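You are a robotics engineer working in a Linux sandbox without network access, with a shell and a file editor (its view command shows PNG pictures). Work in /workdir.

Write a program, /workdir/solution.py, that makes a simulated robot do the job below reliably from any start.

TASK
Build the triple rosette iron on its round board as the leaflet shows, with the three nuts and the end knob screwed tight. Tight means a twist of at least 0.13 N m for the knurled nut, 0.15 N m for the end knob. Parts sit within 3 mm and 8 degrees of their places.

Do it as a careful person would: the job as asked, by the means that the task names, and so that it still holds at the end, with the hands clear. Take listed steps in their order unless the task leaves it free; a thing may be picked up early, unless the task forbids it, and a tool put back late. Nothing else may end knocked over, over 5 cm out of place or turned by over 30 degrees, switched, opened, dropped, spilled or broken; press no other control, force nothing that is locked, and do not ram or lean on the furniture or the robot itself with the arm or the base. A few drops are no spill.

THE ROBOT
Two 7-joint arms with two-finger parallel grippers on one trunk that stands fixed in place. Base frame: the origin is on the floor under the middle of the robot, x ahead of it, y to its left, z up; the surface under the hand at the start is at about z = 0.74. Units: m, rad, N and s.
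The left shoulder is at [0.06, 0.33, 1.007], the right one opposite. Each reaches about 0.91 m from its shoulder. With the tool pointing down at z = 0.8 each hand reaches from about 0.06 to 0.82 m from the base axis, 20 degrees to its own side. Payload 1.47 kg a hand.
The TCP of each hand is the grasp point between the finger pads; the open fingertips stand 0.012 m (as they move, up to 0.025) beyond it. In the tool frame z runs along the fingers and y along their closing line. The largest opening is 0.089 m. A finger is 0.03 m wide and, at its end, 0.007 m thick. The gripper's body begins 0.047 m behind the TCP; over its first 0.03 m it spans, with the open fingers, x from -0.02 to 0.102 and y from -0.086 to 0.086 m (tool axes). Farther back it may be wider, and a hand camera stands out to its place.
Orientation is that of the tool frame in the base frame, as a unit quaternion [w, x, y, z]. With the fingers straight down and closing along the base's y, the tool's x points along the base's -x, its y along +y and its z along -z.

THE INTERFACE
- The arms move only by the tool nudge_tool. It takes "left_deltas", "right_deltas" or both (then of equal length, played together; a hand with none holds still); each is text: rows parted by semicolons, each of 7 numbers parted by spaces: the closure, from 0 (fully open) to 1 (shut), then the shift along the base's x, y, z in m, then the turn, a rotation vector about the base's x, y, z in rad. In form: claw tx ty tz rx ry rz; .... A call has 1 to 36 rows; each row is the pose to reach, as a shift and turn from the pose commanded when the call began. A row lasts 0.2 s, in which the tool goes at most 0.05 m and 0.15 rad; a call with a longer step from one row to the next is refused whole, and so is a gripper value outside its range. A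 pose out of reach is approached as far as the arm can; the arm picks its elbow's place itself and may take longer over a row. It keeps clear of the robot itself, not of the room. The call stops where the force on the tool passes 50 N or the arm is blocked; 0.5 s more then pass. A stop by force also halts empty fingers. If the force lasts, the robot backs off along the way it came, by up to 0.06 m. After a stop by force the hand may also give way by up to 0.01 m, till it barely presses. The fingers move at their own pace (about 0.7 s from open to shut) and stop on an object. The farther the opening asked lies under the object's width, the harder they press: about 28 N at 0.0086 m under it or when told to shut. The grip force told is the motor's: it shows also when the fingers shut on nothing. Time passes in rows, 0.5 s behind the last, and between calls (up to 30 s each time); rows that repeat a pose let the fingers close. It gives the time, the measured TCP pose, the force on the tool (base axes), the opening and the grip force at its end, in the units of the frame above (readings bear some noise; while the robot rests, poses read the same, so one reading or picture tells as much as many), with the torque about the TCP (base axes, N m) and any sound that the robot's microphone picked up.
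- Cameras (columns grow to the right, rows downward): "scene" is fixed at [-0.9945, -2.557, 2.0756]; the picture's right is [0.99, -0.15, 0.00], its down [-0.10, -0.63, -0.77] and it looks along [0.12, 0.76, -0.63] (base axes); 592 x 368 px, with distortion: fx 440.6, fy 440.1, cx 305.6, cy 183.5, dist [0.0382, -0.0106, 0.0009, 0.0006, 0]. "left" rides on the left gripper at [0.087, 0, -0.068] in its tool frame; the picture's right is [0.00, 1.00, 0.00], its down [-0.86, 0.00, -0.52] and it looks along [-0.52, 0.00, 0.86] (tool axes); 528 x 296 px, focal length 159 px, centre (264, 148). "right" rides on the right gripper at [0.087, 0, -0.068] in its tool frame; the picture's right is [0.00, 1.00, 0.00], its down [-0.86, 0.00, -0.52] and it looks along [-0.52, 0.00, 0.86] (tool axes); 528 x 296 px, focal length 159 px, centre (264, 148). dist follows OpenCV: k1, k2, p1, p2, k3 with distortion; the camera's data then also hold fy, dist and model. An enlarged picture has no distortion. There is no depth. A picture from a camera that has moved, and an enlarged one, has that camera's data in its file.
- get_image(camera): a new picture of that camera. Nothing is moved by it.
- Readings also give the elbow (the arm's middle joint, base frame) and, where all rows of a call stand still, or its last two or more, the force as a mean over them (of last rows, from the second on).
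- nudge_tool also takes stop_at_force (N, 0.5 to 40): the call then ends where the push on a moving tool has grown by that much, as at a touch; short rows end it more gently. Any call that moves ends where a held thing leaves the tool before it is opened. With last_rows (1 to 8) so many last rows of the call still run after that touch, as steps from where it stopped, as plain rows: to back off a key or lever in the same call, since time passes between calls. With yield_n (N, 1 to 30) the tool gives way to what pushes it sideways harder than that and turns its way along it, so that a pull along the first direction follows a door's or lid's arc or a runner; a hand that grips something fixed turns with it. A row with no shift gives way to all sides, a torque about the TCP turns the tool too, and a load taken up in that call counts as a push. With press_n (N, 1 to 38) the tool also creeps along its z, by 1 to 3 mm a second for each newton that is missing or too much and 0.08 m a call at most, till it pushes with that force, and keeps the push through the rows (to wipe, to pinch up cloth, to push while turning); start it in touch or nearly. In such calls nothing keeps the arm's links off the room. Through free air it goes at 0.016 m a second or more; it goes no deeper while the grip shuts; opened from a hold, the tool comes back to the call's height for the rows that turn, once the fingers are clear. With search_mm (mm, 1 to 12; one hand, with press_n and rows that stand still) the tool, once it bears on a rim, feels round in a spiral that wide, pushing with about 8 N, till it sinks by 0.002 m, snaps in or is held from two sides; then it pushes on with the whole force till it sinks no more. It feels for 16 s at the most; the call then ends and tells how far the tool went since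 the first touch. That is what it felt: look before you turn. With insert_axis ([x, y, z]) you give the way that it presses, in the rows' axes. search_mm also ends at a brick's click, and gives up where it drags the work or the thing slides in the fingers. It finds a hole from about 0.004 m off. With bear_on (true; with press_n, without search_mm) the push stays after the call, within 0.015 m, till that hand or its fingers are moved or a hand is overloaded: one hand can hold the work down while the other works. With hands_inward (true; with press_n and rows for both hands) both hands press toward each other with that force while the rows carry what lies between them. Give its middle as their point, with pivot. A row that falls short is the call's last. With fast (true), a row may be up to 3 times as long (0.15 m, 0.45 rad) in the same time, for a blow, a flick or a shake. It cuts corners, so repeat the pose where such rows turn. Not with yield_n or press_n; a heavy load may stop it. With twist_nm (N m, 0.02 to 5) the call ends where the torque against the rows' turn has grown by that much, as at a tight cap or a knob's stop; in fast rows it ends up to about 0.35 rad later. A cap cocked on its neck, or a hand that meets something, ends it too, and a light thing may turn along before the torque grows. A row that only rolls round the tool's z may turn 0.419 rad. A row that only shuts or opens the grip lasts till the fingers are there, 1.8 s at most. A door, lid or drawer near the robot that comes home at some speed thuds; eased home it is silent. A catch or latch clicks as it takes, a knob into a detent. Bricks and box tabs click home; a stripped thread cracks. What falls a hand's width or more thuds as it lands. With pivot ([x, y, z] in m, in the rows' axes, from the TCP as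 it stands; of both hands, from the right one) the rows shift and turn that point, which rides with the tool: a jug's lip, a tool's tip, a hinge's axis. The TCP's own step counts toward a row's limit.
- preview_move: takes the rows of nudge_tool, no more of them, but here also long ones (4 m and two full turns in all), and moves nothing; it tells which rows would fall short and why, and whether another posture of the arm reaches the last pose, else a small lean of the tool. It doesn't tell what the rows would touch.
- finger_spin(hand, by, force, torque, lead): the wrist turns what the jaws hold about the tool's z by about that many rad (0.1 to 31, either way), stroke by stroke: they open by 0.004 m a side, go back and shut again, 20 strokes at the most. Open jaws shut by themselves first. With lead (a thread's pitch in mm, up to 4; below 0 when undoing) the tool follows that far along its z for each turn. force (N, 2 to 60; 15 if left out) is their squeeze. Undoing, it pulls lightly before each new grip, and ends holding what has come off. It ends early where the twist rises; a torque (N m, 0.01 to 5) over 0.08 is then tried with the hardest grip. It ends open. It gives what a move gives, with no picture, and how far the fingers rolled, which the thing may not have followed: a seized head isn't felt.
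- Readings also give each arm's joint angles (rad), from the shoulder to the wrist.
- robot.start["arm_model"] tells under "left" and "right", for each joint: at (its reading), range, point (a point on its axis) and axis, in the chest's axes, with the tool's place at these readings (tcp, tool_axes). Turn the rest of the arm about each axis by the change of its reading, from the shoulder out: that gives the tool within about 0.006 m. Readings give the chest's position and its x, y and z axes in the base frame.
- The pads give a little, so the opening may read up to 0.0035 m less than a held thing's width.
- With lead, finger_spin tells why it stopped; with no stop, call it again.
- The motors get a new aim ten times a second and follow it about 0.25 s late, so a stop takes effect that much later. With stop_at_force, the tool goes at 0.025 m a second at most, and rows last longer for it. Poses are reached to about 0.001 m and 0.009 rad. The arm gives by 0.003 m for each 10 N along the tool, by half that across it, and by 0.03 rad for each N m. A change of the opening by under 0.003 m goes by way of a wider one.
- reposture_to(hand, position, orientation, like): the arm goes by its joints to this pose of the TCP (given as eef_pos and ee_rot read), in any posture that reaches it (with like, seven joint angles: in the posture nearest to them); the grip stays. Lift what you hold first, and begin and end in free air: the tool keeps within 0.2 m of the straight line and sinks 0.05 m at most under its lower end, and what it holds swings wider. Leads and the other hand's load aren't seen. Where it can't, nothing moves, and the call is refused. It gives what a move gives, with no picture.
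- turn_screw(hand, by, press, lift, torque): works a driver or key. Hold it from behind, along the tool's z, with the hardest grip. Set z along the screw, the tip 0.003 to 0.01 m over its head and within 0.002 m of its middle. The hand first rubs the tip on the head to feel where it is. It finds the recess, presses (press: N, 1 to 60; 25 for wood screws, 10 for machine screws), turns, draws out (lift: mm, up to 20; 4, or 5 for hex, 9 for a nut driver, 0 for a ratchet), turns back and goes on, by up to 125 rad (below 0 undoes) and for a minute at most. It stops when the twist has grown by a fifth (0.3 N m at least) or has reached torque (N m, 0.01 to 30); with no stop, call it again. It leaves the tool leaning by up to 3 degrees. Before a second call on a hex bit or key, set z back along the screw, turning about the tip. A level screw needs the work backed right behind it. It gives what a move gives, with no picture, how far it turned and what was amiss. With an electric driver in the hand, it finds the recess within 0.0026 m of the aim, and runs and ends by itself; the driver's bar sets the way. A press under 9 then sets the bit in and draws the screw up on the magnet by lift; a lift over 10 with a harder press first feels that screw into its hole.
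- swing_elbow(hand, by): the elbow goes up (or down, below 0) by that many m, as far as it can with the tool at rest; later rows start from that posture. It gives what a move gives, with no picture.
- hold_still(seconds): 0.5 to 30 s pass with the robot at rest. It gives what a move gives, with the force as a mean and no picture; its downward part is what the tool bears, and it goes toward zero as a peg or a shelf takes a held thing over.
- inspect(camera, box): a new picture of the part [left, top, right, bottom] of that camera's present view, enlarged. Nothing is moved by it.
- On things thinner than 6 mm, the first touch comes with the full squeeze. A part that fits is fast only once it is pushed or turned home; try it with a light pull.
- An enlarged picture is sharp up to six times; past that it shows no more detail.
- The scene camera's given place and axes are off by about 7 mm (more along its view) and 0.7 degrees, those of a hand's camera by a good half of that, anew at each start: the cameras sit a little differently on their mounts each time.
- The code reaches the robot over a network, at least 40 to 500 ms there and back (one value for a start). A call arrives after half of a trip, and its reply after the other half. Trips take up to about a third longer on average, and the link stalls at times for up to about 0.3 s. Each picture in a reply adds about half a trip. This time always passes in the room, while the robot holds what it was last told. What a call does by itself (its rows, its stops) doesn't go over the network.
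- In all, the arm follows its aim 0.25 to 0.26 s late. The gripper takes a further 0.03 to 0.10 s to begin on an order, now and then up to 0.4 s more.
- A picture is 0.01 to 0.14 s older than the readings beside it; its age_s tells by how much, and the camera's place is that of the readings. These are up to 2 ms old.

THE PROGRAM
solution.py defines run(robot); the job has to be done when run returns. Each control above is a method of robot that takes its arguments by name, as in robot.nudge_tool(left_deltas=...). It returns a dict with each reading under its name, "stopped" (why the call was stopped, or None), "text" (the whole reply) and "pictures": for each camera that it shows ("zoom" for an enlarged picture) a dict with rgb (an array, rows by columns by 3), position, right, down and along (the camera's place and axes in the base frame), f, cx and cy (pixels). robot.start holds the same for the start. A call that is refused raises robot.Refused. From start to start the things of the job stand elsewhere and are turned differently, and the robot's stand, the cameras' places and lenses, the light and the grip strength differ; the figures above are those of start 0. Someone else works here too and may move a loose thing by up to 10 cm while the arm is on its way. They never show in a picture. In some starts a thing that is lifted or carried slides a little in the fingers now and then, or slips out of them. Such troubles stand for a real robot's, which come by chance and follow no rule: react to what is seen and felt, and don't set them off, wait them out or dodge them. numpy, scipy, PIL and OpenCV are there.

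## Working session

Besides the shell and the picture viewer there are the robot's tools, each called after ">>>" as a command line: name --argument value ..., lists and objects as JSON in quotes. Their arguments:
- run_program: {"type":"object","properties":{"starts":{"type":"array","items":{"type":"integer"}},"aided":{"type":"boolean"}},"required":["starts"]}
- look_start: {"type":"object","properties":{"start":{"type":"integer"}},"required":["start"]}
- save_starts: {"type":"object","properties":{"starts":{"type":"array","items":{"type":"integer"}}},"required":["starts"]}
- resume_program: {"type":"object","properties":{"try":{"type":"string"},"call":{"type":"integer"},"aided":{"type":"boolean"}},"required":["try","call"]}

Start 0 reads:
t: 0.0
left_eef_pos: [0.4208, 0.1923, 1.007]
left_ee_rot: [0.0, 0.0, 1.0, 0.0]
left_ft_force: [-0.8, 0.1, 0.0]
left_torque: [-0.03, 0.0, 0.01]
left_width: 0.0889
left_grip_force: 0.2
left_joint angles: [0.668, -0.316, -0.269, 2.234, -0.089, 1.215, -2.698]
left_elbow: [0.0358, 0.3677, 1.2998]
right_eef_pos: [0.433, -0.1632, 1.0411]
right_ee_rot: [0.0, 0.0, 1.0, 0.0]
right_ft_force: [0.1, -0.8, -0.2]
right_torque: [0.04, 0.02, 0.03]
right_width: 0.0888
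right_grip_force: 0.1
right_joint angles: [1.445, -0.4, -0.864, 2.066, -0.307, 1.353, -2.452]
right_elbow: [0.0885, -0.418, 1.2915]
chest position: [0.0, -0.0001, 1.007]
chest axes: [[1.0, 0.0004, 0.0], [-0.0004, 1.0, 0.0], [0.0, 0.0, 1.0]]
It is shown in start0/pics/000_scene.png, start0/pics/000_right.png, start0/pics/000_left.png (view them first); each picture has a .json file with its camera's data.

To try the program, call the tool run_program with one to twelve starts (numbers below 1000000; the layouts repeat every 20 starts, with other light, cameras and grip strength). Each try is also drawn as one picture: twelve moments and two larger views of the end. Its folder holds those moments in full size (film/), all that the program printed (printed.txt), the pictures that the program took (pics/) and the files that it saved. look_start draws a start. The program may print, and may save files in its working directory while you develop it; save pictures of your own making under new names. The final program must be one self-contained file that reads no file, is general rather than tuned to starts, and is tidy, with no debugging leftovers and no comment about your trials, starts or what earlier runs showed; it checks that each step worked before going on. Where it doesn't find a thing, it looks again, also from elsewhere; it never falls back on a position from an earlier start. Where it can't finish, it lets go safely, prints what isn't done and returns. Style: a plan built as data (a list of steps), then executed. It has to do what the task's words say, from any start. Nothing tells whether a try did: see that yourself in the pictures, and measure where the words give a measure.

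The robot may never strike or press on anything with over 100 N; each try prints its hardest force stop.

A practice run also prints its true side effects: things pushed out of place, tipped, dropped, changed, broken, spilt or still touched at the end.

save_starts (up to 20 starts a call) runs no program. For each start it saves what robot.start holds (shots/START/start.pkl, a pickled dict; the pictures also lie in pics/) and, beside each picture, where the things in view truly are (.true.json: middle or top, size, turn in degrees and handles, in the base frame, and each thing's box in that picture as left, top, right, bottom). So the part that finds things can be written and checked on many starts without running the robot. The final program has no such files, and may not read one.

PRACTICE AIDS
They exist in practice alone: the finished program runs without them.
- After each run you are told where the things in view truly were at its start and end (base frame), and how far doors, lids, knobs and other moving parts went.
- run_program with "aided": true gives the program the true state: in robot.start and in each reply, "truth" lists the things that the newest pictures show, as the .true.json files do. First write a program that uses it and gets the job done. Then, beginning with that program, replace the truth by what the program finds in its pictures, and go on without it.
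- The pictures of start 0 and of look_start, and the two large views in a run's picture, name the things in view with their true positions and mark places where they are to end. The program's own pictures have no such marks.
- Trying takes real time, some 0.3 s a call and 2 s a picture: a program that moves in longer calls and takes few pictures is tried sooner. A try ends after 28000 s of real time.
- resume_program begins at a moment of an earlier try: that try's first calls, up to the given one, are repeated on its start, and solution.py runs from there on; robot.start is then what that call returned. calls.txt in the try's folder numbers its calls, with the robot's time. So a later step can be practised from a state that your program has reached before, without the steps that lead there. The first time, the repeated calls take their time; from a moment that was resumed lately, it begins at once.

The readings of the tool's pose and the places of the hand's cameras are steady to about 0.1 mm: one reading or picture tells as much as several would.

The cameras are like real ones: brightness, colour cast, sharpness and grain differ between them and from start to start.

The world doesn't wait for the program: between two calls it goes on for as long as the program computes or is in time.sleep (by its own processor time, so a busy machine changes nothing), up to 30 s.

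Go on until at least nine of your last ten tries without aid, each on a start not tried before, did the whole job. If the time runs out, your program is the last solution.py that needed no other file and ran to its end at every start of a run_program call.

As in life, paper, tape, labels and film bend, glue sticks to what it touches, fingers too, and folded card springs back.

```bash
cd /workdir; ls -laR . | head -50; cat start0/pics/*.json; nproc; free -g; python3 -c "import cv2, scipy, numpy; print(cv2.__version__, scipy.__version__, numpy.__version__)"
```

```text
.:
total 16
drwxr-xr-x  4 agent agent 4096 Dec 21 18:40 .
drwxr-xr-x 22 root  root  4096 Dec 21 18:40 ..
drwxr-xr-x  2 agent agent 4096 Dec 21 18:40 pics
drwxr-xr-x  3 agent agent 4096 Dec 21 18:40 start0

./pics:
total 8
drwxr-xr-x 2 agent agent 4096 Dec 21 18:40 .
drwxr-xr-x 4 agent agent 4096 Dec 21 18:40 ..

./start0:
total 12
drwxr-xr-x 3 agent agent 4096 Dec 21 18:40 .
drwxr-xr-x 4 agent agent 4096 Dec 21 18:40 ..
drwxr-xr-x 2 agent agent 4096 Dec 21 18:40 pics

./start0/pics:
total 808
drwxr-xr-x 2 agent agent   4096 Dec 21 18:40 .
drwxr-xr-x 3 agent agent   4096 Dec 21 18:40 ..
-rw-r--r-- 1 agent agent    195 Jan  1  1970 000_left.json
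-rw-r--r-- 1 agent agent 229084 Jan  1  1970 000_left.png
-rw-r--r-- 1 agent agent    196 Jan  1  1970 000_right.json
-rw-r--r-- 1 agent agent 234419 Jan  1  1970 000_right.png
-rw-r--r-- 1 agent agent    276 Jan  1  1970 000_scene.json
-rw-r--r-- 1 agent agent 338562 Jan  1  1970 000_scene.png
{"position": [0.3338, 0.1923, 1.0752], "right": [-0.0014, 1.0, 0.0008], "down": [0.8558, 0.0008, 0.5172], "along": [0.5172, 0.0015, -0.8558], "f": 158.7, "cx": 264.0, "cy": 148.0, "age_s": 0.019}{"position": [0.3473, -0.1633, 1.1089], "right": [-0.0011, 1.0, 0.0008], "down": [0.8561, 0.0007, 0.5169], "along": [0.5169, 0.0013, -0.8561], "f": 158.7, "cx": 264.0, "cy": 148.0, "age_s": 0.034}{"position": [-0.9945, -2.557, 2.0756], "right": [0.9885, -0.1514, 0.0], "down": [-0.0959, -0.6263, -0.7737], "along": [0.1171, 0.7648, -0.6336], "f": 440.6, "cx": 305.6, "cy": 183.5, "fy": 440.1, "dist": [0.0382, -0.0106, 0.0009, 0.0006, 0], "model": "radial", "age_s": 0.07}2
               total        used        free      shared  buff/cache   available
Mem:               3           0           3           0           0           3
Swap:              0           0           0
4.12.0 1.16.1 2.3.5
```

View /workdir/start0/pics/000_scene.png

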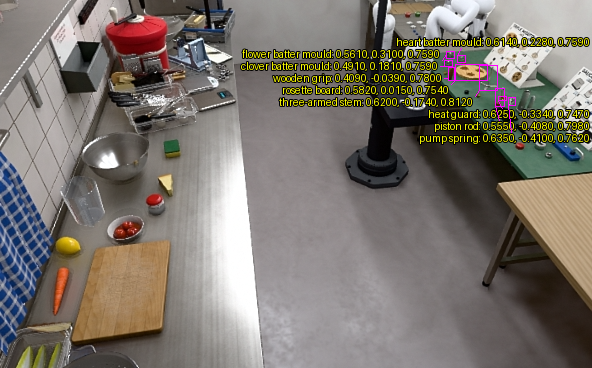

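View /workdir/start0/pics/000_right.png

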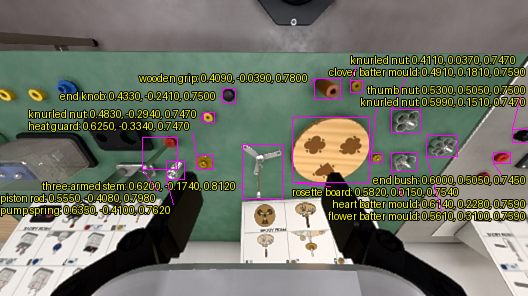

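View /workdir/start0/pics/000_left.png

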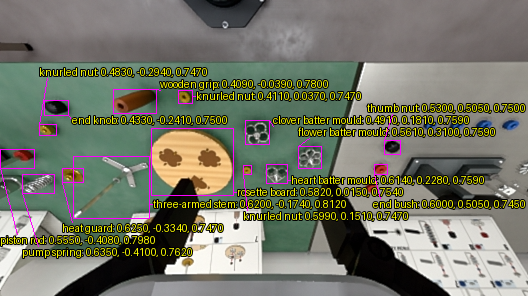

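>>> save_starts --starts '[0,1,2,3,4,5,6,7,8,9,10,11,12,13,14,15,16,17,18,19]'

```text
shots/0: start.pkl, pics/000_scene.true.json, pics/000_right.true.json, pics/000_left.true.json
shots/1: start.pkl, pics/000_scene.true.json, pics/000_right.true.json, pics/000_left.true.json
shots/2: start.pkl, pics/000_scene.true.json, pics/000_right.true.json, pics/000_left.true.json
shots/3: start.pkl, pics/000_scene.true.json, pics/000_right.true.json, pics/000_left.true.json
shots/4: start.pkl, pics/000_scene.true.json, pics/000_right.true.json, pics/000_left.true.json
shots/5: start.pkl, pics/000_scene.true.json, pics/000_right.true.json, pics/000_left.true.json
shots/6: start.pkl, pics/000_scene.true.json, pics/000_right.true.json, pics/000_left.true.json
shots/7: start.pkl, pics/000_scene.true.json, pics/000_right.true.json, pics/000_left.true.json
shots/8: start.pkl, pics/000_scene.true.json, pics/000_right.true.json, pics/000_left.true.json
shots/9: start.pkl, pics/000_scene.true.json, pics/000_right.true.json, pics/000_left.true.json
shots/10: start.pkl, pics/000_scene.true.json, pics/000_right.true.json, pics/000_left.true.json
shots/11: start.pkl, pics/000_scene.true.json, pics/000_right.true.json, pics/000_left.true.json
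shots/12: start.pkl, pics/000_scene.true.json, pics/000_right.true.json, pics/000_left.true.json
shots/13: start.pkl, pics/000_scene.true.json, pics/000_right.true.json, pics/000_left.true.json
shots/14: start.pkl, pics/000_scene.true.json, pics/000_right.true.json, pics/000_left.true.json
shots/15: start.pkl, pics/000_scene.true.json, pics/000_right.true.json, pics/000_left.true.json
shots/16: start.pkl, pics/000_scene.true.json, pics/000_right.true.json, pics/000_left.true.json
shots/17: start.pkl, pics/000_scene.true.json, pics/000_right.true.json, pics/000_left.true.json
shots/18: start.pkl, pics/000_scene.true.json, pics/000_right.true.json, pics/000_left.true.json
shots/19: start.pkl, pics/000_scene.true.json, pics/000_right.true.json, pics/000_left.true.json
```

>>> look_start --start 1

```text
t: 0.0
left_eef_pos: [0.4628, 0.0052, 1.0292]
left_ee_rot: [0.0, -0.001, 1.0, 0.0]
left_ft_force: [0.6, 0.5, -0.1]
left_torque: [-0.02, -0.01, 0.03]
left_width: 0.0888
left_grip_force: 0.0
left_joint angles: [0.454, 0.134, 0.243, 1.703, -0.033, 1.306, -2.438]
left_elbow: [0.1321, 0.2787, 1.2869]
right_eef_pos: [0.4405, -0.4976, 0.9832]
right_ee_rot: [0.001, -0.001, 1.0, 0.0]
right_ft_force: [-0.4, -0.3, -0.7]
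right_torque: [0.01, 0.03, 0.0]
right_width: 0.0888
right_grip_force: 0.1
right_joint angles: [-1.222, -0.264, 0.742, 2.194, 0.195, 1.15, 2.562]
right_elbow: [0.079, -0.2791, 1.3007]
chest position: [0.0001, 0.0, 1.0069]
chest axes: [[1.0, 0.0004, 0.0], [-0.0004, 1.0, 0.0], [0.0, 0.0, 1.0]]
pictures: runs/002_start1/pics/000_scene.png, runs/002_start1/pics/000_right.png, runs/002_start1/pics/000_left.png
```

```bash
cd /workdir; cat shots/0/pics/000_right.true.json; echo; cat shots/0/pics/000_left.true.json; echo; python3 -c "
import pickle
d=pickle.load(open('shots/0/start.pkl','rb'))
for k,v in d.items():
    if k=='pictures':
        for c,p in v.items(): print(c,{a:(b if a!='rgb' else b.shape) for a,b in p.items()})
    else: print(k, repr(v))
"; ls -R shots/0 runs
```

```text
{"time_s": 0.0, "things": [{"name": "rosette board", "centre": [0.582, 0.015, 0.754], "size": [0.2, 0.2, 0.029], "yaw": -92.0, "tilt": 0, "foot_top_z": [0.74, 0.769], "box": [292, 117, 369, 182]}, {"name": "heart batter mould", "centre": [0.614, 0.228, 0.759], "size": [0.057, 0.053, 0.038], "yaw": 84.0, "tilt": 0, "foot_top_z": [0.74, 0.778], "box": [391, 152, 416, 171]}, {"name": "flower batter mould", "centre": [0.561, 0.31, 0.759], "size": [0.055, 0.053, 0.038], "yaw": -113.0, "tilt": 0, "foot_top_z": [0.74, 0.778], "box": [426, 135, 457, 156]}, {"name": "clover batter mould", "centre": [0.491, 0.181, 0.759], "size": [0.058, 0.058, 0.038], "yaw": 151.0, "tilt": 0, "foot_top_z": [0.74, 0.778], "box": [391, 109, 420, 132]}, {"name": "three-armed stem", "centre": [0.62, -0.174, 0.812], "size": [0.115, 0.1, 0.144], "yaw": -102.0, "tilt": 0, "foot_top_z": [0.74, 0.884], "box": [242, 144, 282, 198]}, {"name": "heat guard", "centre": [0.625, -0.334, 0.747], "size": [0.048, 0.048, 0.014], "yaw": 54.0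, "tilt": 0, "foot_top_z": [0.74, 0.754], "box": [196, 155, 213, 169]}, {"name": "wooden grip", "centre": [0.409, -0.039, 0.78], "size": [0.028, 0.027, 0.08], "yaw": 14.0, "tilt": 0, "foot_top_z": [0.74, 0.82], "box": [314, 78, 340, 99]}, {"name": "knurled nut", "centre": [0.599, 0.151, 0.747], "size": [0.023, 0.022, 0.015], "yaw": 21.0, "tilt": 0, "foot_top_z": [0.74, 0.755], "box": [371, 153, 382, 162]}, {"name": "knurled nut", "centre": [0.411, 0.037, 0.747], "size": [0.023, 0.022, 0.015], "yaw": 20.0, "tilt": 0, "foot_top_z": [0.74, 0.755], "box": [350, 80, 362, 92]}, {"name": "knurled nut", "centre": [0.483, -0.294, 0.747], "size": [0.023, 0.022, 0.015], "yaw": 3.0, "tilt": 0, "foot_top_z": [0.74, 0.755], "box": [203, 112, 214, 122]}, {"name": "end knob", "centre": [0.433, -0.241, 0.75], "size": [0.028, 0.027, 0.021], "yaw": -153.0, "tilt": 0, "foot_top_z": [0.74, 0.761], "box": [222, 88, 235, 102]}, {"name": "piston rod", "centre": [0.555, -0.408, 0.798], "size": [0.029, 0.029, 0.115], "yaw": 90.0, "tilt": 0, "foot_top_z": [0.74, 0.855], "box": [142, 137, 177, 169]}, {"name": "thumb nut", "centre": [0.53, 0.505, 0.75], "size": [0.03, 0.029, 0.02], "yaw": 90.0, "tilt": 0, "foot_top_z": [0.74, 0.76], "box": [512, 129, 528, 142]}, {"name": "pump spring", "centre": [0.635, -0.41, 0.762], "size": [0.028, 0.027, 0.045], "yaw": 90.0, "tilt": 0, "foot_top_z": [0.74, 0.785], "box": [166, 161, 184, 179]}, {"name": "end bush", "centre": [0.6, 0.505, 0.745], "size": [0.028, 0.027, 0.011], "yaw": 101.0, "tilt": 0, "foot_top_z": [0.74, 0.751], "box": [493, 152, 510, 163]}]}
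{"time_s": 0.0, "things": [{"name": "rosette board", "centre": [0.582, 0.015, 0.754], "size": [0.2, 0.2, 0.029], "yaw": -92.0, "tilt": 0, "foot_top_z": [0.74, 0.769], "box": [151, 128, 233, 195]}, {"name": "heart batter mould", "centre": [0.614, 0.228, 0.759], "size": [0.057, 0.053, 0.038], "yaw": 84.0, "tilt": 0, "foot_top_z": [0.74, 0.778], "box": [266, 164, 287, 183]}, {"name": "flower batter mould", "centre": [0.561, 0.31, 0.759], "size": [0.055, 0.053, 0.038], "yaw": -113.0, "tilt": 0, "foot_top_z": [0.74, 0.778], "box": [298, 146, 321, 168]}, {"name": "clover batter mould", "centre": [0.491, 0.181, 0.759], "size": [0.058, 0.058, 0.038], "yaw": 151.0, "tilt": 0, "foot_top_z": [0.74, 0.778], "box": [245, 120, 269, 144]}, {"name": "three-armed stem", "centre": [0.62, -0.174, 0.812], "size": [0.115, 0.1, 0.144], "yaw": -102.0, "tilt": 0, "foot_top_z": [0.74, 0.884], "box": [73, 156, 149, 218]}, {"name": "heat guard", "centre": [0.625, -0.334, 0.747], "size": [0.048, 0.048, 0.014], "yaw": 54.0, "tilt": 0, "foot_top_z": [0.74, 0.754], "box": [62, 168, 83, 182]}, {"name": "wooden grip", "centre": [0.409, -0.039, 0.78], "size": [0.028, 0.027, 0.08], "yaw": 14.0, "tilt": 0, "foot_top_z": [0.74, 0.82], "box": [113, 89, 156, 113]}, {"name": "knurled nut", "centre": [0.599, 0.151, 0.747], "size": [0.023, 0.022, 0.015], "yaw": 21.0, "tilt": 0, "foot_top_z": [0.74, 0.755], "box": [243, 165, 251, 174]}, {"name": "knurled nut", "centre": [0.411, 0.037, 0.747], "size": [0.023, 0.022, 0.015], "yaw": 20.0, "tilt": 0, "foot_top_z": [0.74, 0.755], "box": [178, 90, 192, 103]}, {"name": "knurled nut", "centre": [0.483, -0.294, 0.747], "size": [0.023, 0.022, 0.015], "yaw": 3.0, "tilt": 0, "foot_top_z": [0.74, 0.755], "box": [39, 124, 56, 135]}, {"name": "end knob", "centre": [0.433, -0.241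, 0.75], "size": [0.028, 0.027, 0.021], "yaw": -153.0, "tilt": 0, "foot_top_z": [0.74, 0.761], "box": [44, 100, 68, 115]}, {"name": "piston rod", "centre": [0.555, -0.408, 0.798], "size": [0.029, 0.029, 0.115], "yaw": 90.0, "tilt": 0, "foot_top_z": [0.74, 0.855], "box": [0, 149, 34, 168]}, {"name": "thumb nut", "centre": [0.53, 0.505, 0.75], "size": [0.03, 0.029, 0.02], "yaw": 90.0, "tilt": 0, "foot_top_z": [0.74, 0.76], "box": [384, 140, 400, 154]}, {"name": "pump spring", "centre": [0.635, -0.41, 0.762], "size": [0.028, 0.027, 0.045], "yaw": 90.0, "tilt": 0, "foot_top_z": [0.74, 0.785], "box": [22, 174, 54, 193]}, {"name": "end bush", "centre": [0.6, 0.505, 0.745], "size": [0.028, 0.027, 0.011], "yaw": 101.0, "tilt": 0, "foot_top_z": [0.74, 0.751], "box": [374, 164, 387, 174]}]}
stopped None
text 't: 0.0\nleft_eef_pos: [0.4208, 0.1923, 1.007]\nleft_ee_rot: [0.0, 0.0, 1.0, 0.0]\nleft_ft_force: [-0.8, 0.1, 0.0]\nleft_torque: [-0.03, 0.0, 0.01]\nleft_width: 0.0889\nleft_grip_force: 0.2\nleft_joint angles: [0.668, -0.316, -0.269, 2.234, -0.089, 1.215, -2.698]\nleft_elbow: [0.0358, 0.3677, 1.2998]\nright_eef_pos: [0.433, -0.1632, 1.0411]\nright_ee_rot: [0.0, 0.0, 1.0, 0.0]\nright_ft_force: [0.1, -0.8, -0.2]\nright_torque: [0.04, 0.02, 0.03]\nright_width: 0.0888\nright_grip_force: 0.1\nright_joint angles: [1.445, -0.4, -0.864, 2.066, -0.307, 1.353, -2.452]\nright_elbow: [0.0885, -0.418, 1.2915]\nchest position: [0.0, -0.0001, 1.007]\nchest axes: [[1.0, 0.0004, 0.0], [-0.0004, 1.0, 0.0], [0.0, 0.0, 1.0]]'
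t 0.0
left_eef_pos [0.4208, 0.1923, 1.007]
left_ee_rot [0.0, 0.0, 1.0, 0.0]
left_ft_force [-0.8, 0.1, 0.0]
left_torque [-0.03, 0.0, 0.01]
left_width 0.0889
left_grip_force 0.2
left_joint angles [0.668, -0.316, -0.269, 2.234, -0.089, 1.215, -2.698]
left_elbow [0.0358, 0.3677, 1.2998]
right_eef_pos [0.433, -0.1632, 1.0411]
right_ee_rot [0.0, 0.0, 1.0, 0.0]
right_ft_force [0.1, -0.8, -0.2]
right_torque [0.04, 0.02, 0.03]
right_width 0.0888
right_grip_force 0.1
right_joint angles [1.445, -0.4, -0.864, 2.066, -0.307, 1.353, -2.452]
right_elbow [0.0885, -0.418, 1.2915]
chest position [0.0, -0.0001, 1.007]
chest axes [[1.0, 0.0004, 0.0], [-0.0004, 1.0, 0.0], [0.0, 0.0, 1.0]]
scene {'position': array([-0.9945, -2.557 ,  2.0756]), 'right': array([ 0.9885, -0.1514,  0.    ]), 'down': array([-0.0959, -0.6263, -0.7737]), 'along': array([ 0.1171,  0.7648, -0.6336]), 'f': 440.6, 'cx': 305.6, 'cy': 183.5, 'fy': 440.1, 'dist': array([ 0.0382, -0.0106,  0.0009,  0.0006,  0.    ]), 'model': 'radial', 'age_s': 0.07, 'rgb': (368, 592, 3)}
right {'position': array([ 0.3473, -0.1633,  1.1089]), 'right': array([-1.1e-03,  1.0e+00,  8.0e-04]), 'down': array([8.561e-01, 7.000e-04, 5.169e-01]), 'along': array([ 0.5169,  0.0013, -0.8561]), 'f': 158.7, 'cx': 264.0, 'cy': 148.0, 'age_s': 0.034, 'rgb': (296, 528, 3)}
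left {'position': array([0.3338, 0.1923, 1.0752]), 'right': array([-1.4e-03,  1.0e+00,  8.0e-04]), 'down': array([8.558e-01, 8.000e-04, 5.172e-01]), 'along': array([ 0.5172,  0.0015, -0.8558]), 'f': 158.7, 'cx': 264.0, 'cy': 148.0, 'age_s': 0.019, 'rgb': (296, 528, 3)}
arm_model {'left': {'at': [0.66811, -0.31573, -0.2693, 2.23402, -0.08831, 1.21405, -2.6988], 'range': [[-3.05433, 3.05433], [-2.02458, 2.05949], [-3.05433, 3.05433], [-0.05236, 3.15905], [-3.05433, 3.05433], [-1.65806, 3.10669], [-3.05433, 3.05433]], 'point': [[0.06, 0.33, 0.0], [0.06, 0.33, 0.0], [-0.0114, 0.3864, 0.2785], [0.035, 0.3675, 0.2942], [0.3523, 0.2248, 0.2469], [0.3523, 0.2248, 0.2469], [0.421, 0.1922, 0.1499]], 'axis': [[0.0, 0.0, -1.0], [0.6195, 0.785, 0.0], [0.2438, -0.1924, -0.9506], [0.3986, 0.9134, -0.0826], [-0.8468, 0.4012, 0.3493], [0.4282, 0.9037, 0.0001], [0.0, -0.0001, 1.0]], 'slides': [False, False, False, False, False, False, False], 'tcp': [0.421, 0.1922, 0.0001], 'tool_axes': [[-1.0, -0.0003, 0.0], [-0.0003, 1.0, 0.0001], [0.0, 0.0001, -1.0]]}, 'right': {'at': [1.44513, -0.39881, -0.86429, 2.06717, -0.30753, 1.35176, -2.45166], 'range': [[-3.05433, 3.05433], [-2.02458, 2.05949], [-3.05433, 3.05433], [-0.05236, 3.15905], [-3.05433, 3.05433], [-1.65806, 3.10669], [-3.05433, 3.05433]], 'point': [[0.06, -0.33, 0.0], [0.06, -0.33, 0.0], [0.0457, -0.4429, 0.27], [0.0893, -0.4167, 0.2832], [0.3744, -0.2117, 0.2809], [0.3744, -0.2117, 0.2809], [0.433, -0.1634, 0.1839]], 'axis': [[0.0, 0.0, 1.0], [-0.9921, 0.1254, 0.0], [-0.0487, -0.3853, 0.9215], [-0.5561, 0.7768, 0.2954], [0.7527, 0.6215, -0.2172], [-0.6367, 0.7711, -0.0001], [0.0001, 0.0, -1.0]], 'slides': [False, False, False, False, False, False, False], 'tcp': [0.433, -0.1634, 0.0341], 'tool_axes': [[-1.0, -0.0004, -0.0001], [-0.0004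, 1.0, 0.0], [0.0001, 0.0, -1.0]]}}
runs:
002_start1

runs/002_start1:
pics

runs/002_start1/pics:
000_left.json
000_left.png
000_right.json
000_right.png
000_scene.json
000_scene.png

shots/0:
pics
start.pkl

shots/0/pics:
000_left.json
000_left.png
000_left.true.json
000_right.json
000_right.png
000_right.true.json
000_scene.json
000_scene.png
000_scene.true.json
```

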